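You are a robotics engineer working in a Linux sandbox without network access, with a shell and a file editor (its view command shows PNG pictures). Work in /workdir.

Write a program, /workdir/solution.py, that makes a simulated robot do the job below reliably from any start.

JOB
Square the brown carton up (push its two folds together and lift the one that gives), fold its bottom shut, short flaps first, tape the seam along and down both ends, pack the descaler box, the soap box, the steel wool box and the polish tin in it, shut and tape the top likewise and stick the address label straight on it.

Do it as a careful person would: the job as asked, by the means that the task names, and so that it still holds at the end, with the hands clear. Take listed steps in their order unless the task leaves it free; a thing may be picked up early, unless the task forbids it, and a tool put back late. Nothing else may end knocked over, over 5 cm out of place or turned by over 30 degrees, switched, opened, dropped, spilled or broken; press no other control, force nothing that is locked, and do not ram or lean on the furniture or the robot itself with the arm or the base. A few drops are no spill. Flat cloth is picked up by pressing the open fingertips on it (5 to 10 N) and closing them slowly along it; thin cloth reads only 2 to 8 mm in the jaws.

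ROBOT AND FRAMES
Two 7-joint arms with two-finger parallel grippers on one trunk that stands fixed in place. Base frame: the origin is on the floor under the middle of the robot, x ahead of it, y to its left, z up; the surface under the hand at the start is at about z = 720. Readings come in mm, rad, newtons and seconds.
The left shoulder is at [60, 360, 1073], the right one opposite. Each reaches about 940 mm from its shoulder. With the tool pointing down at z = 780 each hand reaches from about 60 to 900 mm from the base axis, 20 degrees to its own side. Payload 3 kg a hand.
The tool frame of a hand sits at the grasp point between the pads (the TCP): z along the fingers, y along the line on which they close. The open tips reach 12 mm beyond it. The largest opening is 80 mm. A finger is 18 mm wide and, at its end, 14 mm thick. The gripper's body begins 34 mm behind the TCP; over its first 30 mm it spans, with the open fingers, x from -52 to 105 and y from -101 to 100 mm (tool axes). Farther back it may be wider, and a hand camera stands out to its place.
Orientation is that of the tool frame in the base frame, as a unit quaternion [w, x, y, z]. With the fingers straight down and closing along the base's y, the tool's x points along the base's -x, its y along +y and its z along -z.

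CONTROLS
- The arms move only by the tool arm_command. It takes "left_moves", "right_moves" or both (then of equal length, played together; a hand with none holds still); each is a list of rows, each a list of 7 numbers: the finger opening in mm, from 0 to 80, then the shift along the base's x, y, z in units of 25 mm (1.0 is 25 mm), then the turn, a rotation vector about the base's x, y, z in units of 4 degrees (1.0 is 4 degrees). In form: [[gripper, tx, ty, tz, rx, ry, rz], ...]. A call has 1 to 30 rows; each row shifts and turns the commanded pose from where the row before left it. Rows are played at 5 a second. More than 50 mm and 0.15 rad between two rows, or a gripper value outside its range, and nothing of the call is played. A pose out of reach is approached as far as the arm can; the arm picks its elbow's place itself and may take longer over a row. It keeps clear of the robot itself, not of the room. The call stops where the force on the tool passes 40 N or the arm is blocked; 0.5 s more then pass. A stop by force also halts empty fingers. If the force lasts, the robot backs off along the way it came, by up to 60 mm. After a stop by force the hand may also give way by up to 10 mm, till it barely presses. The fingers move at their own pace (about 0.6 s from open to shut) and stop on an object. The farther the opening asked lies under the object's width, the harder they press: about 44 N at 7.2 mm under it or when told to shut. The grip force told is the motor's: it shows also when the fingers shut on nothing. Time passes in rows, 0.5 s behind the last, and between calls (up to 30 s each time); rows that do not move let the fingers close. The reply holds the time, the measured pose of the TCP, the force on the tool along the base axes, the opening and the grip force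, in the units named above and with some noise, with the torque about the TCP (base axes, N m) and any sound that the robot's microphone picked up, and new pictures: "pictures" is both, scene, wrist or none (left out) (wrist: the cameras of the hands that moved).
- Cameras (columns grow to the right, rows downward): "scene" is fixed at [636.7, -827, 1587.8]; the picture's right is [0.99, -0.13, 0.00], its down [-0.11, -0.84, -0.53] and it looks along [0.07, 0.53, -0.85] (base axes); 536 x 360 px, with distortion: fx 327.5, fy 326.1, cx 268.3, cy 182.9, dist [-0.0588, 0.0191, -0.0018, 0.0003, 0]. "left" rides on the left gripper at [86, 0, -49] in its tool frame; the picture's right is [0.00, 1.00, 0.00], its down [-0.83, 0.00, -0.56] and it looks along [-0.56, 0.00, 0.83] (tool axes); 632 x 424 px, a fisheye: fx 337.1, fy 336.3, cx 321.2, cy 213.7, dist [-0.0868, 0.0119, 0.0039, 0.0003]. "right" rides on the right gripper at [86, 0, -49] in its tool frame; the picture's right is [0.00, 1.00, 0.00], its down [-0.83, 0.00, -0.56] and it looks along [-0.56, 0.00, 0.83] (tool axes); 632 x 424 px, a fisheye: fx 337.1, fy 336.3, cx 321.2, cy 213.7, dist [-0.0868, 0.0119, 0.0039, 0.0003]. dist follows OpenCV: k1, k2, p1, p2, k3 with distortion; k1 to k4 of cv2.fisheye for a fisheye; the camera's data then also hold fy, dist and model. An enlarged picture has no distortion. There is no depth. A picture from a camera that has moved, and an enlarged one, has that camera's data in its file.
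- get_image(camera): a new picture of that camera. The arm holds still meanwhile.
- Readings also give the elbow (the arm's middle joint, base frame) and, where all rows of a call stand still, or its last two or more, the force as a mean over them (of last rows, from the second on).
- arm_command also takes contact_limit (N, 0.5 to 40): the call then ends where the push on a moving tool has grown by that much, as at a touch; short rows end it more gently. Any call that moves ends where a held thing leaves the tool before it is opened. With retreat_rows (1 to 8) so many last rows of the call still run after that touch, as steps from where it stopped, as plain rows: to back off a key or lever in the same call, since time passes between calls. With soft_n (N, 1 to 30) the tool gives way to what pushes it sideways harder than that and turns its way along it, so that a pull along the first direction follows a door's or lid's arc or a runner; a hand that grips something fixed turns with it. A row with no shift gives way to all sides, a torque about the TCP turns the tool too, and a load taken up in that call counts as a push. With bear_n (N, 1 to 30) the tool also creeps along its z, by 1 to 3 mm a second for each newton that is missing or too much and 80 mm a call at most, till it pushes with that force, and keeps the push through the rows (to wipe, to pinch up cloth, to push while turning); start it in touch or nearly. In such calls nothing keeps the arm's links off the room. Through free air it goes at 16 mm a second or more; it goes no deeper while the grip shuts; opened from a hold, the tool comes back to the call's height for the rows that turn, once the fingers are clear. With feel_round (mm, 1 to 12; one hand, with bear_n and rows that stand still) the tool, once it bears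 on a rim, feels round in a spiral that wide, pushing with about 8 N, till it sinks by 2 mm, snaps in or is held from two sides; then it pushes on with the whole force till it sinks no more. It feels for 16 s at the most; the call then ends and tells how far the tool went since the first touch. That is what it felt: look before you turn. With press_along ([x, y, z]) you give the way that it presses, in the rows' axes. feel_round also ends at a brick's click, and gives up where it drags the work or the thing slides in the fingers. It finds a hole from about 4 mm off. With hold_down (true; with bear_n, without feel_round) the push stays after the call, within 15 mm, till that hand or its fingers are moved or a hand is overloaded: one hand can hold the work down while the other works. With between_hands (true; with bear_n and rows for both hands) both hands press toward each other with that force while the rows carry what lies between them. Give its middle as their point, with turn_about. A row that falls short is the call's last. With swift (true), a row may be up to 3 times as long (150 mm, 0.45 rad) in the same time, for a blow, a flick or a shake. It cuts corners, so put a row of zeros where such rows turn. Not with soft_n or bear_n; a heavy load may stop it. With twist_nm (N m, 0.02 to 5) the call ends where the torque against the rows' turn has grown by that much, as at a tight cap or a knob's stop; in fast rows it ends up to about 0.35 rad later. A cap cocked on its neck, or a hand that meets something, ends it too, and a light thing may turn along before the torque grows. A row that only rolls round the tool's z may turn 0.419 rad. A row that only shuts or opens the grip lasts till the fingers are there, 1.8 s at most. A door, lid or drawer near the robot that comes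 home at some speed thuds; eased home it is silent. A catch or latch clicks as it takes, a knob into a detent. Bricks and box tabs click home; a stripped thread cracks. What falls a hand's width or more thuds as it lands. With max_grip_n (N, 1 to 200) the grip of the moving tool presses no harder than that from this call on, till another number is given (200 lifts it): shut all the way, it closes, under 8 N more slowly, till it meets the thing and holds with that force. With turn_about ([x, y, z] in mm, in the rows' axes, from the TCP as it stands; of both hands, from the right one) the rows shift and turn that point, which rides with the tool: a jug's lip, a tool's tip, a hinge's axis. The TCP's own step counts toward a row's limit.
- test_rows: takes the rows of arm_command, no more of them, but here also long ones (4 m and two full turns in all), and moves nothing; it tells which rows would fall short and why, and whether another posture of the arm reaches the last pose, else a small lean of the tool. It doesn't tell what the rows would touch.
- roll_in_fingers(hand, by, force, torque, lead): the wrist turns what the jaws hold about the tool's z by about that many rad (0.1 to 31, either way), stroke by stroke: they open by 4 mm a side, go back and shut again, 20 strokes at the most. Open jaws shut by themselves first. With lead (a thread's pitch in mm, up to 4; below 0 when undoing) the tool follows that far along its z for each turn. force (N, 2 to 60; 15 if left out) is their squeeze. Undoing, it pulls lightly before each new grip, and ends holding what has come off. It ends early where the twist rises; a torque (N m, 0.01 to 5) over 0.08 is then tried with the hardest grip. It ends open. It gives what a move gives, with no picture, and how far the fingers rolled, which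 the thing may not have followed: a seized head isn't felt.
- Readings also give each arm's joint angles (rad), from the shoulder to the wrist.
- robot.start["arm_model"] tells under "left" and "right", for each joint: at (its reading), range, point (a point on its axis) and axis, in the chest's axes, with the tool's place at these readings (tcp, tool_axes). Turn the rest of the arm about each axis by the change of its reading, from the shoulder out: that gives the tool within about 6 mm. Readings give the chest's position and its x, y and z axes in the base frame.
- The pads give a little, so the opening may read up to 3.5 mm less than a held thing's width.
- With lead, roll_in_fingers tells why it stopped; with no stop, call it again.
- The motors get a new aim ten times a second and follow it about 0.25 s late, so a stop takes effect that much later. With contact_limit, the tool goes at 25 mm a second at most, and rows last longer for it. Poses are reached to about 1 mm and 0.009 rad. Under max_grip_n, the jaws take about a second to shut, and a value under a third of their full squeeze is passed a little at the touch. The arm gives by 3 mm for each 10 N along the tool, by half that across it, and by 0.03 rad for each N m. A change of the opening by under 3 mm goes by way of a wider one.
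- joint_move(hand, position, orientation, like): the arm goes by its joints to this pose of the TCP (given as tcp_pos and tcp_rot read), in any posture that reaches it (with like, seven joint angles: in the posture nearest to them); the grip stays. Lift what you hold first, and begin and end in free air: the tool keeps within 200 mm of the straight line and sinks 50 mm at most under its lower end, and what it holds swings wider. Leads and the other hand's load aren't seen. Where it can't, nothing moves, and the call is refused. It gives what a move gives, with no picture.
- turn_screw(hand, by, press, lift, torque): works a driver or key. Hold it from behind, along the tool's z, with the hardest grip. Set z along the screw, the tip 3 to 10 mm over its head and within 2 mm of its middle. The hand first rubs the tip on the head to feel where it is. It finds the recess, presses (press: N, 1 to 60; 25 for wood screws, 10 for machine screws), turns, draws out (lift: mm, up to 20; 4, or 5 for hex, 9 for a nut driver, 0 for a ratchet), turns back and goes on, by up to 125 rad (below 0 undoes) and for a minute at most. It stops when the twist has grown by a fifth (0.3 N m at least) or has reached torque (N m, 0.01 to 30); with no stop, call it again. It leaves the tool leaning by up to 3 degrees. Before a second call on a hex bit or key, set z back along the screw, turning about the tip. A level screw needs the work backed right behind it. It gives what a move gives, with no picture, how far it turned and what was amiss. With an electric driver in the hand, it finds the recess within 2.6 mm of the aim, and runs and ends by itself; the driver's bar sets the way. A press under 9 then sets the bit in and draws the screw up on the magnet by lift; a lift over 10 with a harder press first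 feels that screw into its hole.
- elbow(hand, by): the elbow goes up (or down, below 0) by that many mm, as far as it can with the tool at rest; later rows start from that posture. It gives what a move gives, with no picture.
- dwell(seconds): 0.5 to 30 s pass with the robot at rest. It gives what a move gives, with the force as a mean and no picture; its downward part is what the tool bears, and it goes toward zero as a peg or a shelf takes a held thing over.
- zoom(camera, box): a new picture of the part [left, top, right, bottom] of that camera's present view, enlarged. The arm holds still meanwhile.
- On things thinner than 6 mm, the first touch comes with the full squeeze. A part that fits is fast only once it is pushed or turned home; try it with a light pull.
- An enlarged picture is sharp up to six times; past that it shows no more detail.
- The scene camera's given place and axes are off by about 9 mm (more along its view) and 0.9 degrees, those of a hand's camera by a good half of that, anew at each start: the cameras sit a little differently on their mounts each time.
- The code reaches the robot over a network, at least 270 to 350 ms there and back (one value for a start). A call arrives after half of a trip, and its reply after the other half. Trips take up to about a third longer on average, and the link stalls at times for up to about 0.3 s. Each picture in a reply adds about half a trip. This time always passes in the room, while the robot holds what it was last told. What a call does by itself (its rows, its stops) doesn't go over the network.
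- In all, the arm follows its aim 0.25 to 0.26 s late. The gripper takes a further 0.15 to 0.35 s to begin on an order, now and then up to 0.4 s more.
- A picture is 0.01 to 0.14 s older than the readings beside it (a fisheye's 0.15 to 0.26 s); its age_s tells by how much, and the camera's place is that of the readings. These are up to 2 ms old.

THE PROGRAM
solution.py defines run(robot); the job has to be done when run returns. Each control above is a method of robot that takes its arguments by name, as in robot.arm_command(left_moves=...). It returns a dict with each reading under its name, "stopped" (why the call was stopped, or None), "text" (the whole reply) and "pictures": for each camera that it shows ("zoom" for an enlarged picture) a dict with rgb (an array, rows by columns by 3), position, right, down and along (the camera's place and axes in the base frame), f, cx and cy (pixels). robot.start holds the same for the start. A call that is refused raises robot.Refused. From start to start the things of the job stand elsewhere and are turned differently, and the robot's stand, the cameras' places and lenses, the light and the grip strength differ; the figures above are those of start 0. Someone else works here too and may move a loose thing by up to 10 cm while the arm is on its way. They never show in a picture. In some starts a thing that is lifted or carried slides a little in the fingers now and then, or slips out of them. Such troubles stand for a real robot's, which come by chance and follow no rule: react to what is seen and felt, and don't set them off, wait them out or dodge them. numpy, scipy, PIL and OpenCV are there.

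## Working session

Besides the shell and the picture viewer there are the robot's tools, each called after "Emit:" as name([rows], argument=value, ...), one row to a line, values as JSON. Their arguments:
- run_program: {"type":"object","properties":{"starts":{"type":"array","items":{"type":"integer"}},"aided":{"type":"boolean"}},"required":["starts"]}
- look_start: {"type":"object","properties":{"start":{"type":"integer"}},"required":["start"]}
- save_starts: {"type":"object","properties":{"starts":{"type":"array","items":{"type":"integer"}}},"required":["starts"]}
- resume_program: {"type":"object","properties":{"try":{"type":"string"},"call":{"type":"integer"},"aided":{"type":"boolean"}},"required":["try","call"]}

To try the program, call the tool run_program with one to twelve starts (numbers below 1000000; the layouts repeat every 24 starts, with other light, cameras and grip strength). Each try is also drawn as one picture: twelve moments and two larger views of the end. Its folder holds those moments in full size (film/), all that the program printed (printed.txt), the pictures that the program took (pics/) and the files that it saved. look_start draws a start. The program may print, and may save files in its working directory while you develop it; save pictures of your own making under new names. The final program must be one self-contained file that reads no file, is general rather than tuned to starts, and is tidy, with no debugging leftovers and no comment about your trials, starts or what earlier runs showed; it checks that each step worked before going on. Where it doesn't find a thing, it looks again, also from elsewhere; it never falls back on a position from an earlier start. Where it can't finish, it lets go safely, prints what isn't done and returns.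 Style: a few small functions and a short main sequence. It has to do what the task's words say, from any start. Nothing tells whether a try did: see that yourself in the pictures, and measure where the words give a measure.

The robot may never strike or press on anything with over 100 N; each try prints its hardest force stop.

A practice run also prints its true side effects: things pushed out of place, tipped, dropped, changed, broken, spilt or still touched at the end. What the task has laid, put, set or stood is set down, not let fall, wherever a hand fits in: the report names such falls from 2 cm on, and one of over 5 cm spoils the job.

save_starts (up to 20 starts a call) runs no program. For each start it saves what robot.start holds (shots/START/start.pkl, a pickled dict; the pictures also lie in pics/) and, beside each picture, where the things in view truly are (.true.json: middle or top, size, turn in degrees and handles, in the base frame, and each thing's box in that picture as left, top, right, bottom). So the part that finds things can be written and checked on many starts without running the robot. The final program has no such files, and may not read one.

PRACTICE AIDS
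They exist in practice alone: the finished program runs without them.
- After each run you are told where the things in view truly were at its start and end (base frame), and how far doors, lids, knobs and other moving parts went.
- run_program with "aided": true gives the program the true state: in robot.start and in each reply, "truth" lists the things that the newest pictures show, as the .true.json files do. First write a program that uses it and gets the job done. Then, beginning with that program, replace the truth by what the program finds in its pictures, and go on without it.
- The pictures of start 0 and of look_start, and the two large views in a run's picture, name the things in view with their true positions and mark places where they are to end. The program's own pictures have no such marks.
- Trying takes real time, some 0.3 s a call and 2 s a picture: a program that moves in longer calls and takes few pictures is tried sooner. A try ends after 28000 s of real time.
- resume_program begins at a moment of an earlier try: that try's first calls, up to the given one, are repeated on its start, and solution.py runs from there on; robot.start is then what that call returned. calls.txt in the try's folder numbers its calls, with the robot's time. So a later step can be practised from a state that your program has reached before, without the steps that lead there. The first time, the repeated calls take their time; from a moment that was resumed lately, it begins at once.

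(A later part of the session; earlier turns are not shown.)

```bash
cd /workdir && cat src/e_square.py src/f_flaps.py
```

```text
# ---------------------------------------------------------------- looking round

def overhead(x, y, z=1100, heading=0, tilt=15):
    """A pose from which the camera looks down past the fingers."""
    return vec(x, y, z), rot(Z, heading) @ rot(Y, tilt) @ DOWN


def seek(hand, what, lines, guess, reach, turn, least, poses):
    """Looks for a thing from one pose after another, and farther afield each time, till it shows clearly."""
    for pose in poses:
        view = hand.look(*pose)
        for more in (0, 1):
            found = fit([view], lines, guess, reach + 100 * more, turn + 30 * more)
            if found.score >= least:
                return found
    raise Failed(f'{what} was not found')


def calibrate_cameras(left, right):
    """Takes pictures of the table from several sides to learn how the hands' cameras sit."""
    stops = [(overhead(640, 60), overhead(640, -350)), (overhead(600, 200, 1030, 0, 0), overhead(620, -600)),
             (overhead(700, 130, 1050, -90, 0), overhead(700, -420, 1050, 90, 0)),
             (overhead(660, 60, 1000, 0, 0), overhead(640, -420, 1000, 0, 0)),
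             (overhead(680, 100, 1050, 90, 0), overhead(700, -330, 1050, -90, 0))]
    play({hand: [(np.maximum(hand.aim[0], (-np.inf, -np.inf, 1020)), None, 80)] for hand in (left, right)})
    pictures = []
    for at_left, at_right in stops:
        play({left: [(*at_left, 80)], right: [(*at_right, 80)]}, tail=5, pictures='wrist')
        pictures.append(left.readings['pictures'])
    for hand in (left, right):
        hand.mount = calibrate([taken[hand.name] for taken in pictures])


def find_gun(right, guess, reach, turn):
    poses = [overhead(620 + dx, guess.origin[1] + 60 + dy, 1080) for dx, dy in ((0, 0), (-50, -60), (40, 130))]
    with contextlib.suppress(Failed):
        return seek(right, 'the tape gun', TAPE_GUN, guess, reach, turn, 0.5, poses[:2])
    return seek(right, 'the tape gun', TAPE_GUN, guess, 140, 150, 0.5, poses[::-1])


def find_label(hand, guess, reach, turn):
    poses = [overhead(guess.origin[0] - 200 + dx, guess.origin[1] + 60 * hand.side + dy, 1020, -15 * hand.side, 0)
             for dx, dy in ((0, 0), (-40, -50), (-40, 50))]
    return seek(hand, 'the address label', LABEL, guess, reach, turn, 0.5, poses)


class Room:
    """Where the carton and the things round it were last seen."""

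    def __init__(self, left, right):
        self.gun = find_gun(right, Place(725, -690, 8), 110, 30)
        self.carton, self.rise = find_flat(right, Place(710, -290, 0), 120, 32)
        poses = [overhead(640, 60), overhead(600, 160)]
        self.basket = seek(left, 'the basket', BASKET, Place(800, 280, 0), 110, 6, 0.4, poses)
        self.basket_edge = min(self.basket(x, -144, 0)[1] for x in (-249, 249))
        self.board, self.goods = None, {}
        self.find_goods(left, GOODS)
        middle = np.mean([good.origin for good in self.goods.values()], 0)
        self.board = seek(left, 'the board', BOARD, Place(*middle[:2], 0), 40, 90, 0.4, poses)
        self.board_edge = min(self.board(x, y, 0)[1] for x in (-110, 110) for y in (-85, 85))
        self.label = find_label(left, Place(880, 20, 0, LABEL_HEIGHT), 120, 35)
        park(left)

    def floor(self, point):
        """The height of the board or the table under a point."""
        return BOARD_TOP if not self.board or (np.abs(self.board.local(point)[:2]) < (110, 85)).all() else TABLE

    def workplace(self, height):
        """Where both hands can work on the standing carton; for packing, it leaves the hand room beside the goods."""
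        boxes = [good.origin[1] - 205 for name, good in self.goods.items() if name != TIN and height == UPRIGHT]
        return Place(635, min(-310, self.board_edge - 110, *boxes), 0, height)

    def find_good(self, view, name):
        """Looks for a good by its colour, then fits its shape."""
        spot = spot_good(view, name, Place(0, 0, 0, BOARD_TOP), (520, 850), (self.carton.origin[1] + 95, self.basket_edge - 5))
        if spot is None:
            return None
        good = fit([view], good_lines(GOODS[name][0]), Place(*spot[:2], 0, self.floor(spot)), 45, 90 * (name != TIN))
        return Place(*good.origin[:2], good.yaw * (name != TIN), good.origin[2]) if good.score > 0.4 else None

    def find_goods(self, hand, names):
        missing = set(names)
        for x, y in ((600, 0), (560, -80), (640, -40), (580, -160)):
            view = hand.look(*overhead(x, y, 1040))
            found = {name: self.find_good(view, name) for name in missing}
            self.goods.update({name: good for name, good in found.items() if good})
            missing = {name for name in missing if not found[name]}
            if not missing:
                return
        raise Failed(f'the {min(missing)} was not found')


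def park(left):
    left.move(vec(480, 260, 1080), DOWN)


# ---------------------------------------------------------------- squaring the carton up

def find_flat(right, guess, reach, turn, rises=(2,)):
    """The carton that is not yet square, and the angle at which its short walls rise."""
    for dx, dy in ((0, 0), (40, -70), (-40, 70)):
        view = right.look(*overhead(620 + dx, guess.origin[1] - 85 + dy))
        for more in (0, 1):
            found = {rise: fit([view], flat_carton(rise), guess, reach + 100 * more, turn + 30 * more) for rise in rises}
            rise = max(found, key=lambda angle: found[angle].score)
            if found[rise].score > 0.38:
                return found[rise], rise
    raise Failed('the flat carton was not found')


def draw_near(right, room):
    """Slides the flat carton to the table's edge, between the board and the tape gun.

    Drawn off its middle, it turns on the way."""
    least, most = room.gun(34, 8, 0)[1] + 369, room.board_edge - 145
    spare = min(10, (most - least) / 2)
    goal = Place(609, np.clip(-250, least + spare, most - spare), 0)
    for _ in range(10):
        carton = room.carton
        way = goal(0, -170, 0) - carton(0, -170, 0)
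        if (np.abs(way[:2]) < (6, 8)).all() and abs(carton.yaw) < 4.5:
            return
        ways = {y: goal(0, y, 0) - carton(0, y, 0) for y in range(-240, 71, 5)}
        y = min(ways, key=lambda y: abs(carton.yaw - (y + 85) * ways[y][0] / 815)) if abs(carton.yaw) > 3 else -85
        right.move(carton(0, y, 70 + 170 * sin(room.rise)), carton.axes @ CAMERA_LEFT, 70)
        right.move(carton(0, y, 32), step=15)
        right.move(bear_n=8, tail=6)
        right.move(right.aim[0] + 1.06 * ways[y] + 2.5 * unit(ways[y]), CAMERA_LEFT, step=12, bear_n=8)
        right.shift(70 * Z)
        guess = Place(*(0.2 * carton.origin + 0.8 * goal.origin)[:2], carton.yaw / 3)
        room.carton, room.rise = find_flat(right, guess, 25 + 0.6 * np.linalg.norm(way), 8 + abs(carton.yaw), {2, room.rise})
    raise Failed('the flat carton does not slide to the edge')


def push_folds(left, right, carton):
    """Sets the shut fingers against the two folds and pushes them together."""
    def at_left(y, height):
        return carton(x, y, 14.5 + 13 * sin(lean) + height), carton.axes @ rot(Y, -lean) @ CAMERA_LEFT, 0

    for lean, x in ((0, 0), (12, 0), (12, -25), (22, -25)):
        if left.reaches(*at_left(105, 0)[:2]):
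            break
    for height, options in ((125, {}), (12, {'tail': 2}), (0, {'step': 3, 'tail': 1, 'contact_limit': 6})):
        play({left: [at_left(135, height)], right: [(carton(x, -314, 16.5 + height), carton.axes @ CAMERA_LEFT, 0)]}, **options)
    inward = carton.axes[:, 1]
    left.shift(-16 * inward)
    right.touch(30 * inward, 10)
    for _ in range(7):
        force = max(np.linalg.norm(hand.read('contact_force')) for hand in (left, right))
        if force > 33.5:
            break
        more = inward * min((35.5 - force) / 2.8, 7)
        play({left: [(left.aim[0] - more, None, 0)], right: [(right.aim[0] + more, None, 0)]}, step=2, tail=3)


def lift_fold(right, inward):
    """Lifts the pushed right fold as it gives, and holds it up till the creases have taken some set."""
    def fold(angle, slack):
        return start + inward * (170 * (1 - cos(angle)) - slack) + Z * 170 * (sin(angle) - 0.035), None, 0
    start = right.aim[0]
    right.follow([fold(a, 0) for a in np.arange(2.5, 8, 0.5)], tail=2)
    right.follow([fold(a, np.interp(a, (8, 12, 40), (0, 14, 20))) for a in np.r_[9:14, 14:49:2]], tail=3)
    right.wait(8)
    right.follow([fold(a, np.interp(a, (20, 48), (36, 20))) for a in range(46, 15, -3)])


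def open_flat(left, right, carton):
    inward = carton.axes[:, 1]
    with contextlib.suppress(Stopped):
        push_folds(left, right, carton)
        lift_fold(right, inward)
    play({hand: [(hand.aim[0] + inward * 12 * hand.side, None, 0), (vec(*(hand.aim[0] + inward * 30 * hand.side)[:2], 950), None, 0)]
          for hand in (left, right)}, brushing=True)
    park(left)


def roll_square(right, carton, rise):
    """Pinches a short flap and turns its wall well past upright, so that the carton stays square."""
    def pinch(angle, shift=(0, 0), depth=17, gap=0):
        outward = rot(X, -angle) @ -Y
        return carton(*(vec(depth - 137 + shift[0], shift[1] - 121, 2.5) + 50 * outward)), carton.axes @ tool(X, outward), gap

    position, axes, _ = pinch(rise, depth=-18)
    axes = rot(Y, 6) @ axes
    right.move(vec(560, position[1] - 60, 1000), DOWN, 16)
    right.jump(position + 150 * Z, axes, [-1.85, 0.7, 1.05, 2.91, 2.36, 1.22, 0.77])
    right.move(position, axes, tail=2)
    right.move(*pinch(rise, gap=16), step=12)
    if not right.grip(1.5, 5):
        raise Stopped('the flap was not caught')
    right.follow([pinch(a, (0, np.interp(a, (20, 90), (0, -50)))) for a in np.linspace(rise, 133, 26)])
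    right.wait(16)
    right.follow([pinch(a, (0, -50)) for a in np.linspace(133, 89, 10)])
    right.move(*pinch(89, (45, -80)), step=15)
    right.release(25)
    right.follow([(right.aim[0] + offset, None, 25) for offset in (vec(-45, 0, 0), vec(-60, 0, 60))])
    return Place(*carton(45, -80, 0)[:2], carton.yaw)


def make_square(left, right, room):
    """Opens the carton if it is still flat, and rolls it square if it has opened."""
    if room.rise is None:
        room.carton, room.rise = find_flat(right, room.carton, 60, 8, (2, 12, 22, 37, 52, 67, 82))
    if room.rise < 30:
        draw_near(right, room)
    carton, rise, room.rise = room.carton, room.rise, None
    if rise < 10:
        open_flat(left, right, carton)
        carton, rise = find_flat(right, Place(*carton(0, -25, 0)[:2], carton.yaw), 30, 6, range(2, 33, 5))
    room.carton = roll_square(right, carton, rise) if rise > 10 else carton
    return rise > 10


def find_lying(left, guess):
    poses = [overhead(x, guess.origin[1] + dy, 1100, -90, -10) for x, dy in ((600, 330), (540, 280), (640, 400))]
    carton = seek(left, 'the squared carton', lying_carton(0), guess, 15, 6, 0.3, poses)
    park(left)
    return carton


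def stand_up(left, right, room):
    """Takes the lying carton by its upper long flap and stands it on its top flaps."""
    carton, goal = find_lying(left, room.carton), room.workplace(BOTTOM_UP)
    fingers = rot(Z, 30) @ carton.axes[:, 0]
    grasp, axes = carton(-123, 0, 175), tool(fingers, np.cross(Z, fingers))
    right.jump(grasp - 60 * fingers, axes, [-0.6, 0.3, 0.1, 2.7, 2.1, 1.5, -1.5])
    right.move(gap=40, tail=1)
    right.move(grasp, axes, step=15)
    if not right.grip(1.5, 5):
        raise Stopped('the flap was not caught')
    start, end = grasp + vec(10, 0, 50), goal(8, 85, 1003 - BOTTOM_UP)
    right.follow([(start + (end - start) * t + Z * 60 * sin(180 * t), rot(Z, 90 * t) @ rot(Y, 90 * t) @ rot(Z, -carton.yaw * t) @ axes, 0)
                  for t in np.linspace(0, 1, 22)], tail=2)
    right.touch(-40 * Z)
    right.release(30)
    right.shift(120 * Z)
    room.carton = goal
    return True


def square_up(left, right, room):
    attempt('the carton does not open', make_square, left, right, room, tries=4)
    attempt('the carton was not stood up', stand_up, left, right, room)


# ---------------------------------------------------------------- the flaps

def flap_angle(view, box, flap, expected):
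    """The angle of a short flap. A standing flap shows faintly, so that and the expected angle are favoured."""
    tried, pose = np.arange(-15, 115, 1.5), np.array([[*box.origin[:2], box.yaw, box.origin[2]]])
    scores = np.array([match([view], skewed(flap_lines(flap, a), box), pose, count=80)[0] for a in tried])
    return tried[np.argmax(scores + 0.08 * (tried < 17) + 0.06 * (np.abs(tried - expected) < 17))]


def find_open(right, guess, angles, side=1):
    """The standing carton and the angles of its flaps, given roughly how they stand; the camera is on one side of it."""
    for dx, dy in ((0, 0), (-40, -40), (30, 30)):
        view = right.look(*overhead(*guess(dx, dy, 255), guess.yaw - 90 * side, 8 if right.load else 20))
        for more in (0, 1):
            box = fit([view], skewed(open_carton(angles), guess), guess, 25 + 100 * more, 8 + 25 * more)
            found = {**angles, **{flap: flap_angle(view, box, flap, angles[flap]) for flap in (FAR, NEAR)}}
            box = fit([view], skewed(open_carton(found), box), box, 5, 2)
            if box.score > 0.3:
                return box, found
    raise Failed('the carton was not found')


def draw_in(right, room, box, angles):
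    """Draws the open carton by its right flap to where both hands can work on it."""
    goal = room.workplace(box.origin[2])
    for _ in range(3):
        if box.near(goal, 20, 6) and box.origin[1] > min(-335, goal.origin[1] - 8):
            return box, angles
        right.move(box(0, -86.5, 125), box.axes @ DOWN, 36)
        if not right.touch(-50 * Z) and right.grip(1.5, 5):
            right.move(goal(0, -86.5, 75), DOWN, step=8, tail=2)
        right.release(36)
        right.shift(80 * Z)
        box, angles = find_open(right, goal, angles)
    raise Failed('the carton does not come to its place')


def arc(radius, angle):
    return vec(radius * sin(angle), radius * cos(angle))


def fold_short(right, box, flap, start):
    """Draws a short flap in by its edge with the shut fingers; it springs back half of the way."""
    def tip(inward, height):
        return box(flap[0] * (121.5 - inward), -26.5, height + 12), box.axes @ CAMERA_LEFT, 0

    def edge(angle):
        inward, height = arc(85, angle) if angle <= 90 else arc(71, angle) + vec(14, 0)
        return tip(inward, height + np.interp(angle - start, (10, 35, 80), (-2.5, 0, 1.75)))
    right.move(*tip(*arc(85, start) + vec(0, 14)))
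    right.touch(-18 * Z)
    right.follow([edge(a) for a in np.linspace(start, 108, 21)], tail=2, brushing=True)
    right.follow([edge(a) for a in np.linspace(100, 45, 7)] + [(edge(45)[0] + 25 * Z, None, 0)], brushing=True)


def crease_short(right, box, flap):
    """Squeezes a short flap against the inside of its wall, after which it stays level."""
    def inner(inward, height, gap=80):
        return box(flap[0] * (121.5 - inward + gap / 2), -26.5, height + 12), box.axes @ CAMERA_LEFT, gap

    def face(angle):
        return inner(*(arc(76, angle) - vec(14, 0) if angle <= 90 else arc(62, angle)) + vec(0, 1.75))
    right.move(*inner(45, 85), tail=2)
    right.follow([face(a) for a in np.linspace(50, 133, 12)], tail=1, brushing=True)
    right.follow([inner(45, -40.5, gap) for gap in (72, 64, 56, 50)], tail=2, brushing=True)
    right.follow([inner(gap - 1.75, -40.5, gap) for gap in (46, 40, 34, 28, 22)], tail=1, brushing=True)
    right.wait(5)
    right.follow([inner(gap - 1.75, -40.5, gap) for gap in (27, 34, 40, 47)] + [inner(45, -40.5, gap) for gap in (58, 69, 80)],
                 tail=1, brushing=True)
    right.follow([face(a) for a in np.linspace(133, 80, 6)] + [inner(60, 100)], brushing=True)


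def level_short(right, box, angles, flap, least=88):
    """Works on a short flap till it stays folded in by the least angle."""
    for _ in range(5):
        if angles[flap] >= least:
            return box, angles
        if angles[flap] < 35:
            fold_short(right, box, flap, angles[flap])
        else:
            crease_short(right, box, flap)
        box, angles = find_open(right, box, {**angles, flap: 57 if angles[flap] < 35 else 94})
    raise Failed('a short flap does not stay down')


def on_long(box, hand, x, angle, off=0):
    """The pose in which a hand's shut fingers lie on the outside of the long flap on its side."""
    radius, tilt = (78, 50) if hand.side > 0 else (72, 45)
    inward = -hand.side * Y
    fingers, camera = inward * sin(tilt) - Z * cos(tilt), hand.side * (inward * cos(tilt) + Z * sin(tilt))
    up, out = inward * sin(angle) + Z * cos(angle), Z * sin(angle) - inward * cos(angle)
    corner = 9 if angle + tilt < 90 else -9
    point = vec(x, 0, 3.5) - 86.5 * inward + (radius - 9 + corner) * up + (1.75 + off) * out
    return box(*(point - 12 * fingers - corner * hand.side * camera)), box.axes @ tool(fingers, camera), 0


def left_beside(left, box, x):
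    position, axes, _ = on_long(box, left, x, 0, 60)
    left.move(gap=0)
    left.jump(position + vec(0, 100, 120), axes, [0.48, 0.75, 0.32, 1.46, 1.08, 0.57, 1.4])


def right_beside(right, box, x):
    position, axes, _ = on_long(box, right, x, 0, 60)
    right.move(box(x, -170, 200), box.axes @ DOWN, 0)
    right.follow([(position + 70 * Z, axes, 0), (position, axes, 0)])


def fold_long(box, places):
    """Folds long flaps down; places tells for each hand where along the seam it does so."""
    play({hand: [on_long(box, hand, x, 0, off) for off in (60, 25)] for hand, x in places.items()})
    play({hand: [on_long(box, hand, x, a) for a in range(-10, 91, 5)] for hand, x in places.items()}, tail=2, brushing=True)


def press_at(left, box, x, y, force=16):
    """Moves the left hand's fingers to a spot on the shut flaps and presses there."""
    left.shift(22 * Z, tail=1, brushing=True)
    left.move(box(x, y, 42), step=25, brushing=True)
    left.touch(-25 * Z)
    left.bear(force, tail=6)


def lift_off(left):
    left.follow([(left.aim[0] + offset, None, 0) for offset in (vec(0, 0, 30), vec(0, 200, 150))], brushing=True)


def take_over(left, right, box):
    """Leaves both long flaps to the left hand, which presses on the seam."""
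    right.bear(14, tail=6)
    press_at(left, box, -30, 3)
    right.follow([(right.aim[0] + offset, None, 0) for offset in (vec(0, -10, 30), vec(0, -130, 110))])


def shut_bottom(left, right, room):
    box, angles = draw_in(right, room, *find_open(right, room.carton, UNFOLDED))
    for flap in (FAR, NEAR, FAR):
        box, angles = level_short(right, box, angles, flap)
    room.carton = box = draw_in(right, room, box, angles)[0]
    right_beside(right, box, 15)
    left_beside(left, box, -15)
    fold_long(box, {left: -15, right: 15})
    take_over(left, right, box)


def shut_top(left, right, room):
    """The goods keep the far flap from being creased, so the right hand holds it till a long flap lies on it."""
    box, angles = draw_in(right, room, *find_open(right, room.carton, UNFOLDED))
    box, angles = level_short(right, box, angles, NEAR)
    box, angles = level_short(right, box, angles, FAR, 35)
    room.carton = box = draw_in(right, room, box, angles)[0]
    left_beside(left, box, -45)
    axes = box.axes @ rot(X, 20) @ CAMERA_LEFT
    path = [box(135.5 - 58 * sin(a), -13, 58 * cos(a) + 4.75) - 12 * axes[:, 2] for a in range(45, 96, 7)]
    right.follow([(position, axes, 0) for position in [path[0] + 60 * Z] + path], tail=2, brushing=True)
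    fold_long(box, {left: -45})
    left.bear(12, tail=6)
    right.follow([(right.aim[0] + offset, None, 0) for offset in (vec(0, -12, 40), vec(30, -42, 140))])
    right_beside(right, box, 40)
    fold_long(box, {right: 40})
    take_over(left, right, box)
```

```bash
cd /workdir && cat src/g_tape.py src/i_label.py src/y_main.py
```

```text
# ---------------------------------------------------------------- the tape

GUN_GRIP, ROLLER = vec(-43, -17, 28), vec(141.5, -50.5, 29)
TAPE_DOWN = 47


class Gun:
    """The tape gun in a hand; its head may droop in the fingers."""

    def __init__(self, hand, box):
        self.hand, self.box, self.droop = hand, box, 0
        self.as_taken = self.handle_depths()

    def handle_depths(self):
        """How far the handle is from the camera, near its end and near the fingers, judged by its width."""
        view, axes = self.hand.look(), self.hand.pose()[1]
        blue = tinted(cv2.medianBlur(view.rgb, 7), (185, 250), (0.2, 1), 0.02)
        middle, rows = int(view.centre[0]), np.r_[5:15, 240:290:5]
        a, b = (view.rays(np.c_[middle + side * (1 + blue[rows, middle::side].argmin(1)), rows]) @ axes for side in (-1, 1))
        return np.median((20 / (b[:, 1] / b[:, 2] - a[:, 1] / a[:, 2])).reshape(2, -1), 1)

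    def check_hold(self):
        end, front = self.as_taken - self.handle_depths()
        droop = np.degrees(front / 55) - 0.5
        if not -2.5 < droop < 8 or (droop < 3 and end < -3):
            raise Stopped('the tape gun has slid in the fingers')
        self.droop = max(droop, 0)

    def pose(self, x, z, slope):
        """The hand's pose with the roller at a point in the plane of the seam and the handle at a slope."""
        axes = self.box.axes @ rot(Y, slope) @ rot(X, 90)
        return self.box(x, 0, z) + axes @ (GUN_GRIP - ROLLER), axes @ rot(Y, -self.droop) @ DOWN, 0

    def follow(self, path, **options):
        self.hand.follow([self.pose(*at) for at in path], **options)

    def roller(self):
        position, axes = self.hand.pose()
        return self.box.local(position - axes @ DOWN.T @ rot(Y, self.droop) @ (GUN_GRIP - ROLLER))


def take_gun(right, room):
    """Takes the gun by the front of its handle and lifts it gently, since its head is heavy."""
    place = find_gun(right, room.gun, 20, 10)
    right.move(place(*GUN_GRIP) + 50 * Z, place.axes @ DOWN, 56, tail=1)
    if right.touch(-50 * Z, 6) or not right.grip(19, 25):
        raise Stopped('the tape gun was not caught')
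    gun = Gun(right, room.carton)
    right.shift(15 * Z, step=5)
    right.follow([(right.aim[0] + vec(-5, 5, 30), None, 0), (vec(620, room.carton.origin[1] - 300, 940), None, 0)], step=18)
    return gun


def return_gun(right, room):
    right.move(room.gun(*GUN_GRIP) + 150 * Z, room.gun.axes @ DOWN, step=25)
    right.shift(-100 * Z, step=25, tail=1)
    right.touch(-60 * Z)
    right.release(56)
    right.shift(200 * Z)


def tape_far_end(gun):
    """Sets the tape on the far wall and rolls it up and over the edge."""
    hand, along = gun.hand, gun.box.axes[:, 0]
    position, axes, _ = gun.pose(170, 50, 50)
    hand.move(position + vec(-60, -180, 0), axes, step=25)
    gun.follow([(170, 50, 50), (165, 0, 65)], tail=2)
    gun.check_hold()
    gun.follow([(150, -TAPE_DOWN, 85)], tail=2)
    hand.touch(-25 * along)
    hand.bear(5, -along, tail=3)
    hand.bear(5, -along, Z * (-2 - gun.roller()[2]), step=6)
    radius = gun.roller()[0] - 121.25
    gun.follow([(121 + radius * cos(a), 3 + 14 * sin(a), 85 - a / 6) for a in range(15, 91, 15)] + [(108, 17, 68)], tail=2)
    hand.bear(8, tail=4)


def tape_near_end(gun):
    """Rolls the tape over the near edge and down the wall, and cuts it."""
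    hand, along = gun.hand, gun.box.axes[:, 0]
    x, _, z = gun.roller()
    gun.follow([(x, z, slope) for slope in range(64, 39, -4)], tail=1)
    hand.bear(6, tail=6)
    z = gun.roller()[2]
    gun.follow([(-121 - 13 * sin(a), z - 14 + 13 * cos(a), 40 - a / 6) for a in range(0, 91, 15)] + [(-134, z - 22, 25)], tail=2)
    hand.bear(5, along, tail=6)
    hand.bear(5, along, Z * (-TAPE_DOWN - gun.roller()[2]), step=6)
    if hand.read('contact_force')[2] > 3:
        raise Stopped('the roller hangs on the edge')
    x = gun.roller()[0]
    gun.follow([(x, -TAPE_DOWN, slope) for slope in range(28, 53, 3)], tail=2)
    gun.follow([(x - 30, 8 - TAPE_DOWN, 55), (-170, 60, 50)])


def run_gun(left, gun):
    """Tells whether tape was heard to come off the roll all the way, and to be cut only at the end."""
    hand = gun.hand
    hand.heard = ''
    tape_far_end(gun)
    if hand.heard.split('snap')[-1].count('rip') < 2:
        return False
    press_at(left, gun.box, -30, 76)
    hand.heard = ''
    hand.bear(8, offset=gun.box.axes[:, 0] * (-109 - gun.roller()[0]), step=8)
    if hand.heard.count('rip') < 3 or 'snap' in hand.heard:
        return False
    tape_near_end(gun)
    return 'snap' in hand.heard


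def find_shut(right, guess):
    poses = [overhead(*guess(dx, dy, 240), guess.yaw - 90, 20) for dx, dy in ((0, 0), (-40, -40), (30, 30))]
    return seek(right, 'the shut carton', skewed(SHUT_CARTON, guess), guess, 20, 8, 0.3, poses)


def shows_tape(view, box):
    """The tape's colour is deeper than the card's; it must show on both sides of the seam from end to end."""
    def depth(y):
        colours = view.colours(patch(box, (-105, 105), (y - 2, y + 2), 7))
        return np.median(1 - colours.min(-1) / (colours.max(-1) + 1), 0)
    return np.mean(np.minimum(depth(-12), depth(12)) > np.median(depth(-55)) + 0.12) > 0.9


def lay_tape(left, right, room):
    """Lays one strip with the gun, which goes back to its place whatever comes of it."""
    gun, laid = take_gun(right, room), False
    with contextlib.suppress(Stopped):
        laid = run_gun(left, gun)
    position, axes, _ = gun.pose(-100, 80, 50)
    try:
        right.shift(Z * max(65 - gun.roller()[2], 0), step=20)
        right.move(position - 150 * Y, axes, step=30, tail=1)
        right.aim = right.pose()
        if not right.load:
            raise Stopped('the tape gun has slipped out of the fingers')
        return_gun(right, room)
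    except Stopped:
        right.back_off()
    room.carton = find_shut(right, room.carton)
    return laid and shows_tape(right.view, room.carton)


def gun_is_back(left, right, room):
    if find_gun(right, room.gun, 20, 10).near(room.gun, 30, 20):
        return True
    take_gun(right, room)
    return_gun(right, room)
    return False


def tape_seam(left, right, room):
    """Tapes the seam that the left hand holds, and sees that the flaps then stay shut by themselves."""
    room.carton = find_shut(right, room.carton)
    attempt('the tape does not take', lay_tape, left, right, room, tries=4)
    lift_off(left)
    attempt('the tape gun is not back in its place', gun_is_back, left, right, room)
    room.carton = find_shut(right, room.carton)


# ---------------------------------------------------------------- turning the carton over

def pinch_leg(left, right, room):
    """Pinches the right top flap from the near end, while the left hand keeps the carton from sliding."""
    box = room.carton
    axes, grasp = box.axes @ tool(X, Z), box(-107, -86.5, 744 - BOTTOM_UP)
    way = [vec(560, -680, 950), vec(460, -600, 850), grasp + vec(-60, -20, 26), grasp - 40 * box.axes[:, 0]]
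    right.move(vec(620, -680, 1000), DOWN, 32)
    press_at(left, box, -30, 0, 20)
    right.jump(way[0], axes, [-1.8, 1.0, 0.9, 2.7, 2.3, 1.16, -0.63])
    right.follow([(position, axes, 32) for position in way[1:]], tail=2)
    right.move(grasp, step=6, tail=1)
    right.grip(1.5, 5)
    lift_off(left)
    if not right.load:
        right.release(32)
        right.follow([(position, axes, 32) for position in way[::-1]], brushing=True)
        right.go_home(vec(600, -680, 1050))
        room.carton = find_shut(right, box)
    return right.load


def turn_over(left, right, room):
    """Rolls the carton over onto its taped bottom."""
    attempt('a top flap was not caught', pinch_leg, left, right, room)
    left.go_home(vec(480, 260, 1080))
    box, (start, axes) = room.carton, right.aim
    room.carton = room.workplace(UPRIGHT)
    start, end = start + 30 * Z, room.carton(-134, 92, 907 - UPRIGHT)
    right.follow([(start + (end - start) * t + Z * 40 * sin(180 * t), rot(Z, -box.yaw * t) @ rot(box.axes[:, 0], 180 * t) @ axes, 0)
                  for t in np.linspace(0, 1, 29)], tail=2)
    right.touch(-40 * Z)
    right.release(16)
    right.shift(-34 * X, step=8)
    start = right.aim[0]
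    right.follow([(start + vec(0, -175, 15) * t, rot(X, 180 - 180 * t) @ tool(X, Z), 16) for t in np.linspace(0, 1, 7)]
                 + [(vec(465, -620, 900), None, 16), (vec(560, -680, 950), None, 16)])
    right.go_home(vec(600, -680, 1050))
    room.carton = find_open(right, room.carton, UNFOLDED)[0]


# ---------------------------------------------------------------- the label

def label_pinch(frame, x, y, z, pitch, swing, gap=0):
    """The pose with the fingertips at a point, pointing ahead and down and swung sideways in the label's plane."""
    axes = frame.axes @ tool(vec(cos(pitch), 0, -sin(pitch)), -Y) @ rot(Y, -swing)
    return frame(x, y, z) - 12 * axes[:, 2], axes, gap


def brightness(view, label):
    return np.nanmedian(view.colours(patch(label, (-20, 45), (-28, 28), 0)))


def peel_label(left, right, room):
    """Pinches the label's free end and peels it off the feeder, which then shows dark."""
    room.label = label = find_label(right, room.label, 15, 8)
    before = brightness(right.view, label)
    room.swing = next((a for a in (0, 8, 16) if right.reaches(*label_pinch(label, -30, 10, 15, 40, a)[:2])), 24)

    def tip(x, z, gap=0):
        return label_pinch(label, x, 0, z, 40, room.swing, gap)
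    right.move(vec(660, -220, 1040), DOWN, 40)
    right.jump(vec(700, -200, 1000), tip(0, 0)[1], [0.3, 0.88, -0.02, 1.4, -1.42, 0.36, 0.18])
    right.follow([tip(-103, 90, 40), tip(-83, 6, 40)], tail=2)
    right.move(*tip(-43, 4, 40), step=8, tail=2)
    right.follow([tip(-43 + 5 * t, 4 + 11.5 * t, 40 - 40 * t) for t in np.arange(1, 9) / 8], tail=5, max_grip_n=200)
    right.follow([tip(-48, 30), tip(-68, 70)], step=6, brushing=True)
    right.move(*tip(-108, 140), step=15, tail=1, brushing=True)
    if brightness(right.look(), label) < 0.6 * before:
        return True
    right.release(40)
    right.go_home(vec(660, -220, 1040))
    return False


def lay_label(right, room):
    """Lets the label's hanging end down on the left top flap and lays the rest of it behind."""
    def tip(x, z, pitch, gap=0):
        return label_pinch(room.carton, x, 42, z + 6.5, pitch, room.swing, gap)
    right.follow([tip(0, 150, 50), tip(-5, 110, 50)], step=25, tail=2, brushing=True)
    right.follow([tip(-5, 85, 50), tip(-20, 65, 52), tip(-33, 45, 55), tip(-40, 25, 55)], step=6, tail=2, brushing=True)
    right.follow([tip(-40, 25, 55, gap) for gap in (4, 8, 12)], tail=3, brushing=True)
    right.follow([tip(-80, 24, 55, 12), tip(-95, 60, 55, 12)], step=4, brushing=True)
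    right.move(*tip(-60, 200, 55, 12))
    right.go_home(room.carton(0, 0, 240))


def find_laid_label(right, box):
    poses = [overhead(*box(dx, dy, 200), box.yaw - 90, 20) for dx, dy in ((0, 20), (-40, -20), (30, 40))]
    return seek(right, 'the label on the carton', LABEL, Place(*box(0, 42, 0)[:2], box.yaw, box.origin[2] + 7), 25, 12, 0.4, poses)


def stick_label(left, right, room):
    left.go_home(vec(480, 260, 1080))
    attempt('the label does not come off the feeder', peel_label, left, right, room)
    lay_label(right, room)
    label = find_laid_label(right, room.carton)
    for x in (44, 15, -15, -44):
        right.move(label(x, 0, 28), label.axes @ DOWN, 30, tail=1)
        right.touch(-26 * Z, 7, 3)
        right.shift(18 * Z)
    right.shift(100 * Z)
    box = find_shut(right, room.carton)
    if abs(find_laid_label(right, box).yaw - box.yaw) > 8:
        raise Failed('the label is not straight')


# ---------------------------------------------------------------- the job

STEPS = (('square the carton up', square_up), ('fold the bottom shut', shut_bottom), ('tape the bottom', tape_seam),
         ('turn the carton over', turn_over), ('pack the goods', pack_goods), ('fold the top shut', shut_top),
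         ('tape the top', tape_seam), ('stick the label on', stick_label))


def run(robot):
    left, right = Hand(robot, LEFT), Hand(robot, RIGHT)
    to_do = list(STEPS)
    try:
        calibrate_cameras(left, right)
        room = Room(left, right)
        while to_do:
            to_do[0][1](left, right, room)
            del to_do[0]
    except (Failed, robot.Refused) as trouble:
        print(f'Stopped: {trouble}. Not done:', ', '.join(what for what, _ in to_do))
        for hand in (right, left):
            with contextlib.suppress(Failed, robot.Refused):
                hand.withdraw()
```

```bash
cd /workdir && cat src/h_pack.py dev/z_dev.py; cat dev/an.sh dev/lg.sh dev/c.sh; ls; ls tries | tail -20
```

```text
# ---------------------------------------------------------------- packing

# For each good: where the fingertips hold it (along it, over its foot), the tool's pitch, and the fingers' place and axes
# in the carton. The near end stays empty, because the near flap is creased into it.
PACKING = {TIN: (0, 19, -13, vec(1, -45, -94.5), rot(Y, 8) @ rot(X, -13) @ CAMERA_LEFT),
           STEEL_WOOL: (7, 25, 0, vec(19, 26.5, -92), CAMERA_RIGHT),
           SOAP: (10, 16, 0, vec(2, 26.5, -94.5), rot(Y, 3) @ CAMERA_RIGHT),
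           DESCALER: (5, 30, 0, vec(2, 26.5, -62.5), CAMERA_RIGHT)}


def block(xs, ys, zs):
    return np.array(list(itertools.product(np.linspace(*xs, 5), np.linspace(*ys, 11), zs)))


def hand_shape(gap):
    """Points on the fingertips, the fingers' links, the hand's body and its camera, in the tool's frame."""
    half = np.vstack([block((-9, 9), (gap / 2, gap / 2 + 14), [12]), block((-9, 9), (gap / 2, gap / 2 + 37), [-28]),
                      block((-22, 22), (0, 101), [-34, -108]), block((70, 105), (0, 45), [-50, -88]),
                      block((-52, -28), (0, 30), [-50, -88])])
    return np.vstack([half, half * (1, -1, 1)])


def obstacles(room, but):
    """The things on the table as (place, half length, half width, top)."""
    feeder = Place(*room.label(14, 0, 0)[:2], room.label.yaw)
    return [(room.basket, 250, 145, BASKET_TOP), (feeder, 72, 60, LABEL_HEIGHT + 1), (room.carton, 128, 90, UPRIGHT + 90)] + [
        (good, GOODS[name][0][0] / 2, GOODS[name][0][1] / 2, good.origin[2] + GOODS[name][0][2])
        for name, good in room.goods.items() if name != but]


def clearance(points, things):
    return min(np.c_[np.abs(place.local(points)[:, :2]) - (length, width), points[:, 2] - top].max(1).min()
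               for place, length, width, top in things)


class Hold:
    """A way to hold a good: turned about the upright, rolled about its length and pitched about the closing line."""

    def __init__(self, hand, name, turn, height, roll, pitch):
        offset, best_height, best_pitch = PACKING[name][:3]
        self.hand, self.turn, self.height, self.gap = hand, turn, height, GOODS[name][0][1] + 14
        self.axes = rot(Z, turn) @ rot(X, roll) @ rot(Y, best_pitch + pitch) @ DOWN
        self.tip, self.shape = rot(Z, turn) @ vec(-offset, 0, height), hand_shape(self.gap)
        self.fits_in = hand.side < 0 and np.hypot(roll, pitch) < 9 and height >= best_height
        self.cost = 100 * (not self.fits_in) + abs(roll) * height / 12 + abs(pitch) / 2 + abs(height - best_height) / 3 + abs(turn) / 60

    def pose(self, good):
        axes = good.axes @ self.axes
        return good(*self.tip) - 12 * axes[:, 2], axes

    def free(self, good, things):
        position, axes = self.pose(good)
        if abs(wrap(good.yaw + self.turn)) > 115 or not self.hand.reaches(position, axes):
            return False
        points = position + self.shape @ axes.T
        return points[:, 2].min() > good.origin[2] + 0.5 and clearance(points, things) > 2.5


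def holds(left, right, name):
    """The ways to hold a good, the best first."""
    length, width, height = GOODS[name][0]
    turns = range(-90, 91, 30) if length == width else (0, 180)
    ways = itertools.product((right, left), [name], turns, {16, PACKING[name][1], height - 14},
                             (0, -6, 6, -12, 12, -18, 18), (0, -6, 6, -15, 15, -25, 25))
    return sorted((Hold(*way) for way in ways), key=lambda hold: hold.cost)


def free_spot(room, name, hold, direct):
    """The nearest place to which a good can be brought in one hold and from which it can be packed in another."""
    good, things, (length, width, _) = room.goods[name], obstacles(room, name), GOODS[name][0]
    foot = block((-length / 2 - 6, length / 2 + 6), (-width / 2 - 6, width / 2 + 6), [0])
    spots = [Place(x, y, good.yaw + turn, room.floor(vec(x, y, 0)))
             for x in range(575, 780, 12) for y in range(-200, 120, 12) for turn in (0, -30, 30, -60, 60)]
    for spot in sorted(spots, key=lambda spot: np.linalg.norm(spot.origin - good.origin) + abs(spot.yaw - good.yaw)):
        points = spot.origin + foot @ spot.axes.T
        if clearance(points, things) < 4 or len({room.floor(point) for point in points}) > 1 or not hold.free(spot, things):
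            continue
        nearby = [Place(*(spot.origin[:2] + off), spot.yaw, spot.origin[2]) for off in vec((6, 6), (-6, -6))]
        if all(any(way.free(place, things) for way in direct) for place in nearby):
            return spot


def plan_pick(left, right, room, name):
    """How to hold a good, and where to put it first if it cannot go into the carton in that hold."""
    ways, things = holds(left, right, name), obstacles(room, name)
    free = [hold for hold in ways if hold.free(room.goods[name], things)]
    if free and free[0].fits_in:
        return free[0], None
    for hold in free[:12]:
        spot = free_spot(room, name, hold, [way for way in ways if way.fits_in and way.cost < 6])
        if spot:
            return hold, spot
    raise Failed(f'there is no room to take hold of the {name}')


def pick(room, name, hold):
    """Takes a good, provided that a close look shows it still in its place."""
    hand, good = hold.hand, room.goods[name]
    position, axes = hold.pose(good)
    hand.move(vec(*position[:2] - 0.05 * (position[:2] - (60, 360 * hand.side)), 1000), axes, 80)
    seen = room.find_good(hand.look(position + 115 * Z), name)
    if seen:
        room.goods[name] = seen = Place(*seen.origin[:2], good.yaw + wrap(seen.yaw - good.yaw, 180), seen.origin[2])
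    if seen and seen.near(good, 14, 12):
        position, axes = hold.pose(seen)
        hand.move(position + 50 * Z, axes, hold.gap, tail=2)
        if hand.touch(-50 * Z, 5, 5) or not hand.grip(25, hold.gap - 3, 30):
            hand.release(hold.gap)
        hand.shift(70 * Z, step=20)
    return hand.load


def put_down(hold, spot):
    hand, (position, axes) = hold.hand, hold.pose(spot)
    hand.follow([(position + Z * height, axes, 0) for height in (75, 35)], step=20)
    hand.touch(-43 * Z, 3)
    hand.release(hold.gap)
    hand.shift(80 * Z, step=20)


def inside(box, x, y, z, axes, gap):
    """The pose with the fingertips at a point in the carton."""
    return box(x, y, z) - 12 * box.axes @ axes[:, 2], box.axes @ axes, gap


def look_in(right, room, name):
    """Finds the carton anew, and tells where a good shows in it; None if it does not."""
    _, y, floor = PACKING[name][3]
    for side in (-np.sign(y), np.sign(y)):
        room.carton = box = find_open(right, room.carton, UNFOLDED, side)[0]
        spot = spot_good(right.view, name, Place(*box.origin[:2], box.yaw, UPRIGHT + floor), (-115, 115), (-80, 80))
        if spot is not None:
            return box.local(spot)


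def lower_in(right, room, name, hold):
    """Lowers the held good into the carton and lets it go, unless it meets something on the way."""
    (x, y, floor), axes = PACKING[name][3:]
    room.carton = box = find_open(right, room.carton, UNFOLDED, -np.sign(y))[0]
    way = [(min(x, 8), 0.6 * y, hold.height + 104), (min(x, 8), 0.6 * y, hold.height + 70), (min(x, 8), y, 55),
           (min(x, 8), y, 15), (x, y, -10)]
    right.move(*inside(box, *way[0], axes, 0), tail=2)
    right.follow([inside(box, *at, axes, 0) for at in way[1:] + [(x, y, floor + hold.height - 8)]], step=6, contact_limit=4)
    tips = box.local(right.aim[0])[2] - 12
    if tips < floor + hold.height + 14:
        right.release(right.read('opening') + 9)
    right.follow([inside(box, *at, axes, None) for at in way[::-1] if at[2] > tips] + [inside(box, 0, 0, 230, axes, None)],
                 step=20, brushing=True)
    return not right.load


def push_to_far_end(left, right, room):
    """The hand is too wide to reach the carton's end, so the fingers push the steel wool box there as they open."""
    def tip(x, z, lean, gap):
        return inside(room.carton, x, 26.5, z, rot(Y, lean) @ CAMERA_RIGHT, gap)
    spot = look_in(right, room, STEEL_WOOL)
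    if spot is None or spot[0] > 76:
        return spot is not None
    x = np.clip(spot[0] - 49, -32, 4)
    lean = np.interp(x, (-32, -8), (17, 0))
    right.move(*tip(4, 160, 0, 0), max_grip_n=200)
    right.follow([tip(4, 10, 0, 0), tip(x, -36, lean, 0)], step=20, tail=3)
    if not right.move(*tip(x, -66, lean, 0), step=5, contact_limit=3):
        right.follow([tip(12, -66, 0, 0)] + [tip(12, -66, 0, gap) for gap in range(8, 73, 8)], step=4, tail=3, brushing=True)
    right.follow([tip(4, -36, 0, 40), tip(4, 130, 0, 40), tip(0, 230, 0, 40)], step=20, brushing=True)
    return False


def relay(left, right, room, name, hold, spot):
    """Brings a good to a better place on the table."""
    if hold.hand is left:
        right.move(vec(560, -400, 1080), DOWN)
    try:
        if pick(room, name, hold):
            put_down(hold, spot)
            room.goods[name] = spot
    except Stopped:
        hold.hand.withdraw()
    hold.hand.rise(1000)
    park(left)


def carry_in(right, room, name, hold):
    """Brings the held good into the carton, or back to its place if it does not go in."""
    right.rise(990, step=30)
    if not any(lower_in(right, room, name, hold) for _ in range(2)):
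        position, axes = hold.pose(room.goods[name])
        right.move(position + 240 * Z, axes)
        put_down(hold, room.goods[name])


def pack(left, right, room, name):
    """Packs one good, by way of a better place on the table if the right hand cannot take it straight."""
    hold, spot = plan_pick(left, right, room, name)
    if spot:
        relay(left, right, room, name, hold, spot)
        if room.goods[name] is spot:
            return False
    elif pick(room, name, hold):
        carry_in(right, room, name, hold)
    right.rise(1000)
    if look_in(right, room, name) is not None:
        return True
    room.find_goods(right, room.goods)
    return False


def pack_goods(left, right, room):
    for name in PACKING:
        room.carton = draw_in(right, room, room.carton, UNFOLDED)[0]
        attempt(f'the {name} was not packed', pack, left, right, room, name, tries=7)
        if name == STEEL_WOOL:
            attempt(f'the {name} does not slide to the far end', push_to_far_end, left, right, room, tries=5)
        del room.goods[name]


# ======== development only
import pickle, sys, time, traceback
np.set_printoptions(precision=1, suppress=True, linewidth=220)
LOG = open('log.txt', 'w', buffering=1)
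def log(*a): print(*a, file=LOG)
class Spy:
    def __init__(s, robot):
        s.r, s.start, s.Refused, s.n, s.truth, s.fresh, s.looks = robot, robot.start, robot.Refused, 0, {}, {}, []
        s.aided = 'truth' in robot.start
    def __getattr__(s, name):
        def call(**k):
            st = [f for f in traceback.extract_stack() if f.filename.endswith('solution.py')]
            where = [f for f in st if f.name not in ('call', 'play', 'follow', 'move', 'shift', 'run', 'job', 'touch', 'bear', 'grip', 'jump', 'wait', 'look', 'rise', '<lambda>', 'attempt', 'spied', 'seek', 'scene', 'release', 'go_home', 'job', '<genexpr>')]
            tag = '/'.join(f.name for f in where[-2:]) + (':%d' % where[-1].lineno if where else '')
            try: r = getattr(s.r, name)(**k)
            except Exception as e: log('REFUSED', tag, name, e); raise
            s.n += 1
            if r.get('pictures') and 'truth' in r: s.fresh = {t['name']: t for t in r['truth']}; s.truth.update(s.fresh)
            hs = [h for h in (LEFT, RIGHT) if h + '_moves' in k or k.get('hand') == h]
            ex = [t for t in r['text'].split('\n') if t and not t.startswith(('clock', 'left_', 'right_', 'chest', 'stopped')) and 'so far' not in t and 'allow a turn' not in t and 'picture' not in t.lower()]
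            o = ' '.join(f"{h[0]}{np.round(r[h+'_tcp_pos']).astype(int).tolist()} F{np.round(r[h+'_contact_force']).astype(int).tolist()} M{np.round(r[h+'_moment'],1).tolist()} g{r[h+'_opening']}" + (f" q{np.round(r[h+'_joint angles'],1).tolist()}" if name == 'joint_move' or ex else '') for h in hs).replace(', ', ',')
            stop = r.get('stopped') and ('touch' if 'as was asked' in r['stopped'] else 'STOP ' + r['stopped'][11:100])
            if name != 'get_image' or 'heard' in r['text']: log(s.n, '%.0fs' % r.get('clock', 0), tag, 'J' if name == 'joint_move' else 'B' if 'bear_n' in k else '', o, stop or '', 'TXT %s' % [e[:170] for e in ex] if ex else '')
            s.last = r
            return r
        return call
    def scene(s):
        if not s.aided: return {}
        T = dict(s.fresh); s.get_image(camera='scene'); T.update(s.fresh); return T
def brief(T):
    c = T.get('brown carton')
    o = {n[13:].replace(' flap', '').replace('bottom', 'B').replace('top', 'T').replace(' ', ''): round(t['now']) for n, t in T.items() if 'now' in t and 'carton' in n and abs(t['now']) > 2 and ('wall' not in n or 'back' in n)}
    return f"{c and (c['centre'], c['yaw'], c['tilt'])} {o}"
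def true_box(T, z):
    c = T['brown carton']; skew = T.get('brown carton back wall', {'now': 92})['now'] - 90
    up = z < 850
    p = vec(*c['centre']) + rot(Z, c['yaw']) @ vec(1.5 * skew, -86.5 if up else 86.5, 0)
    return Place(p[0], p[1], c['yaw'], z, 1)
def show(p): return f'({p.origin[0]:.1f},{p.origin[1]:.1f}/{p.yaw:.1f} s{p.score:.2f})'
def diff(p, q, per=360): return f'ERR({p.origin[0]-q.origin[0]:.1f},{p.origin[1]-q.origin[1]:.1f}/{wrap(p.yaw-q.yaw,per):.1f})'
_look = Hand.look
def look(self, *a):
    v = _look(self, *a); S.view = (S.n, self.name, self.mount, v.picture); S.truth_at_look = dict(S.fresh); return v
Hand.look = look
def keep(name, T, a):
    S.looks.append((name, getattr(S, 'view', None), T, [x for x in a if isinstance(x, (dict, str)) and 'Place' not in repr(x)], [(*x.origin, x.yaw) for x in a if isinstance(x, Place)])); pickle.dump(S.looks, open('looks.pkl', 'wb'))
def spy(name, after, scene=True):
    f = globals()[name]
    def spied(*a, **k):
        miss = None
        try: r = f(*a, **k)
        except Failed as e: log('   MISS', name, e); r = None; miss = e
        T = S.scene() if scene else dict(S.fresh); keep(name, T, a)
        try: r2 = after(r, T, *a)
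        except KeyError as e: r2 = None; S.aided and log('   no truth', name, e)
        if r2 is not None: log('   BAD FIND')
        if miss: raise miss
        return r
    globals()[name] = spied
def judge(r, t, per=360):
    if r: log('      ', diff(r, t, per))
    return t if not r or np.linalg.norm((r.origin - t.origin)[:2]) > 9 or abs(wrap(r.yaw - t.yaw, per)) > 5 else None
def _flat(r, T, *a):
    log('   flat', r and (show(r[0]), r[1]), brief(T)); c = T['brown carton']; r and judge(r[0], Place(*c['centre'][:2], c['yaw'] + 90))
def _lying(r, T, *a):
    log('   lying', r and show(r), brief(T)); c = T['brown carton']; return judge(r, Place(*c['centre'][:2], c['yaw'] + 90))
def _gun(r, T, *a):
    log('   gun', r and show(r)); c = T['blue tape gun']; judge(r, Place(*c['centre'][:2], c['yaw']))
def _label(r, T, *a):
    c = T.get('address label'); log('   label', r and show(r), c and (c['centre'], c['yaw'], c['tilt'], c['foot_top_z'])); c = T['address label']
    return judge(r, Place(*c['centre'][:2], c['yaw'] + 90, c['centre'][2]))
def _state(r, T, *a): log('   state', r if isinstance(r, (bool, np.bool_)) else '', brief(T), [(n, T[n]['centre'], T[n].get('yaw'), T[n].get('tilt')) for n in ('blue tape gun',) if n in T])
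def _open(r, T, right, guess, angles, *a):
    log('   box', r and (show(r[0]), [float(v) for v in r[1].values()][:2]), brief(T))
    t = true_box(T, guess.origin[2]); up = guess.origin[2] < 850; k = 'top' if up else 'bottom'
    A = {fl: T.get(f'brown carton {n} {k} flap', {'now': angles[fl]})['now'] for fl, n in ((FAR, 'right'), (NEAR, 'left'))}
    if judge(r and r[0], t) or max(abs(r[1][f] - A[f]) for f in A) > 12: return t, {**angles, **A}
def _shut(r, T, right, guess):
    log('   shut', r and show(r), brief(T)); return judge(r, true_box(T, guess.origin[2]))
def _goods(r, T, *a):
    room = next(x for x in a if isinstance(x, Room)); b = room.carton
    log('   goods', r if r is None else np.round(r).tolist(), [(n[:4], np.round(b.local(vec(*T[n]['centre']))).tolist(), T[n].get('yaw'), T[n].get('tilt')) for n in GOODS if n in T and abs(b.local(vec(*T[n]['centre']))[1]) < 100])
def _plan(r, T, *a):
    if r: h, spot = r; log('   plan', a[3], h.hand.name, h.turn, h.height, np.round(h.axes[:, 2], 2).tolist(), spot and show(spot))
def _picked(r, T, room, name, hold):
    p, R = hold.hand.pose(); t = T[name]; log('   in hand', r, R.T @ (vec(*t['centre']) - p), t['tilt'], 'want', hold.axes.T @ (vec(0, 0, GOODS[name][0][2] / 2) - hold.tip) + (0, 0, 12))
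_fg = Room.find_good
def find_good(self, view, name):
    r = _fg(self, view, name); t = S.fresh.get(name); keep('good', dict(S.fresh), [name])
    log('   good', name, r and show(r), r and t and diff(r, Place(*t['centre'][:2], t['yaw'] if 'box' in name else 0), 180)); return r
Room.find_good = find_good
_st = shows_tape
def shows_tape(v, b): r = _st(v, b); log('   shows tape', r); return r
_br = brightness
def brightness(v, l): r = _br(v, l); log('   brightness', r); return r
_hd = Gun.handle_depths
def handle_depths(self):
    r = _hd(self); keep('held', dict(S.fresh), []); p, R = self.hand.pose(); t = S.fresh.get('blue tape gun'); log('   gun in hand', r, t and DOWN @ R.T @ (vec(*t['centre']) - p) + GUN_GRIP); return r
Gun.handle_depths = handle_depths
for n, f, sc in (('find_flat', _flat, 0), ('find_gun', _gun, 0), ('find_lying', _lying, 1), ('find_label', _label, 0), ('find_laid_label', _label, 1), ('find_open', _open, 1), ('find_shut', _shut, 1), ('take_over', _state, 1),
                 ('lay_tape', _state, 1), ('look_in', _goods, 0), ('plan_pick', _plan, 0), ('pick', _picked, 1)): spy(n, f, sc)
def dump(o): return ('P', *o.origin, o.yaw) if isinstance(o, Place) else {k: dump(v) for k, v in o.items()} if isinstance(o, dict) else o
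def undump(o): return Place(o[1], o[2], o[4], o[3]) if isinstance(o, tuple) and o[0] == 'P' else {k: undump(v) for k, v in o.items()} if isinstance(o, dict) else o
def marked(k, what, step):
    def job(left, right, room):
        S.room = (left, right, room); log('=====', k, what, 'after call', S.n)
        pickle.dump((S.n, dump(room.__dict__), [(h.mount, h.aim, h.gap, h.load) for h in (left, right)]), open(f'state{k}.pkl', 'wb')); step(left, right, room)
    return what, job
STEPS = tuple(marked(k, *s) for k, s in enumerate(STEPS))
def resumed(robot, folder, k):
    global S
    S = Spy(robot); left, right = Hand(S, LEFT), Hand(S, RIGHT); room = Room.__new__(Room)
    S.n, d, hs = pickle.load(open(f'/workdir/runs/{folder}/state{k}.pkl', 'rb')); room.__dict__ = undump(d)
    for h, v in zip((left, right), hs): h.mount, h.aim, h.gap, h.load = v
    return left, right, room
_run = run
def run(robot):
    global S
    S = Spy(robot)
    try: _run(S)
    except Exception: log(traceback.format_exc()); print(traceback.format_exc()[-100:])
    try:
        if S.aided and getattr(S, 'room', None) and S.room[2].carton.origin[2] == UPRIGHT:
            _, right, room = S.room; b = room.carton; right.rise(1050)
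            for at, h in (((-215, 0, 130), -90), ((0, 0, 250), -90), ((180, -20, 110), -130)): right.look(*overhead(*b(*at), h, 0)); keep('inspect', {}, [])
            right.move(*overhead(600, -600, 1080))
    except Exception: log(traceback.format_exc())
    try: log('END', S.n, brief(S.scene()))
    except Exception: pass
#!/bin/sh
# anomalies in runs
for r in "$@"; do echo "#### $r"; grep -E "STOP|BAD FIND|MISS|leant|out of reach|REFUSED|Traceback|thud|shows tape False|back_off:|=====" /workdir/runs/$r/log.txt | grep -v "crease_short.*held thing" | sed -e 's/ M\[[^]]*\]//g' -e 's/ q\[[^]]*\]//g' -e 's/  */ /g' -e "s/'//g" -e 's/approached as far as the arm can//' -e 's/===== \(.\) .* after call/=\1@/' -e 's/; the commanded.*TXT/ TXT/' | cut -c1-190 | awk '/^=/{printf "%s ",$0;n=1;next}{if(n)print "";n=0;print}END{print ""}'; done
#!/bin/sh
# lg.sh run from to : compact log
sed -n "${2:-1},${3:-9999}p" /workdir/runs/$1/log.txt | sed -e 's/ M\[[^]]*\]//g' -e 's/ q\[[^]]*\]//g' -e 's/  */ /g' -e "s/'//g" | cut -c1-${4:-170}
sed -e 's/ M\[[^]]*\]//g' -e 's/ q\[[^]]*\]//g' -e 's/  */ /g' -e "s/'//g" -e 's/TXT \[heard: //' | cut -c1-${1:-170}
dev
pics
runs
shots
solution.py
src
start0
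viewls: cannot access 'tries': No such file or directory
```

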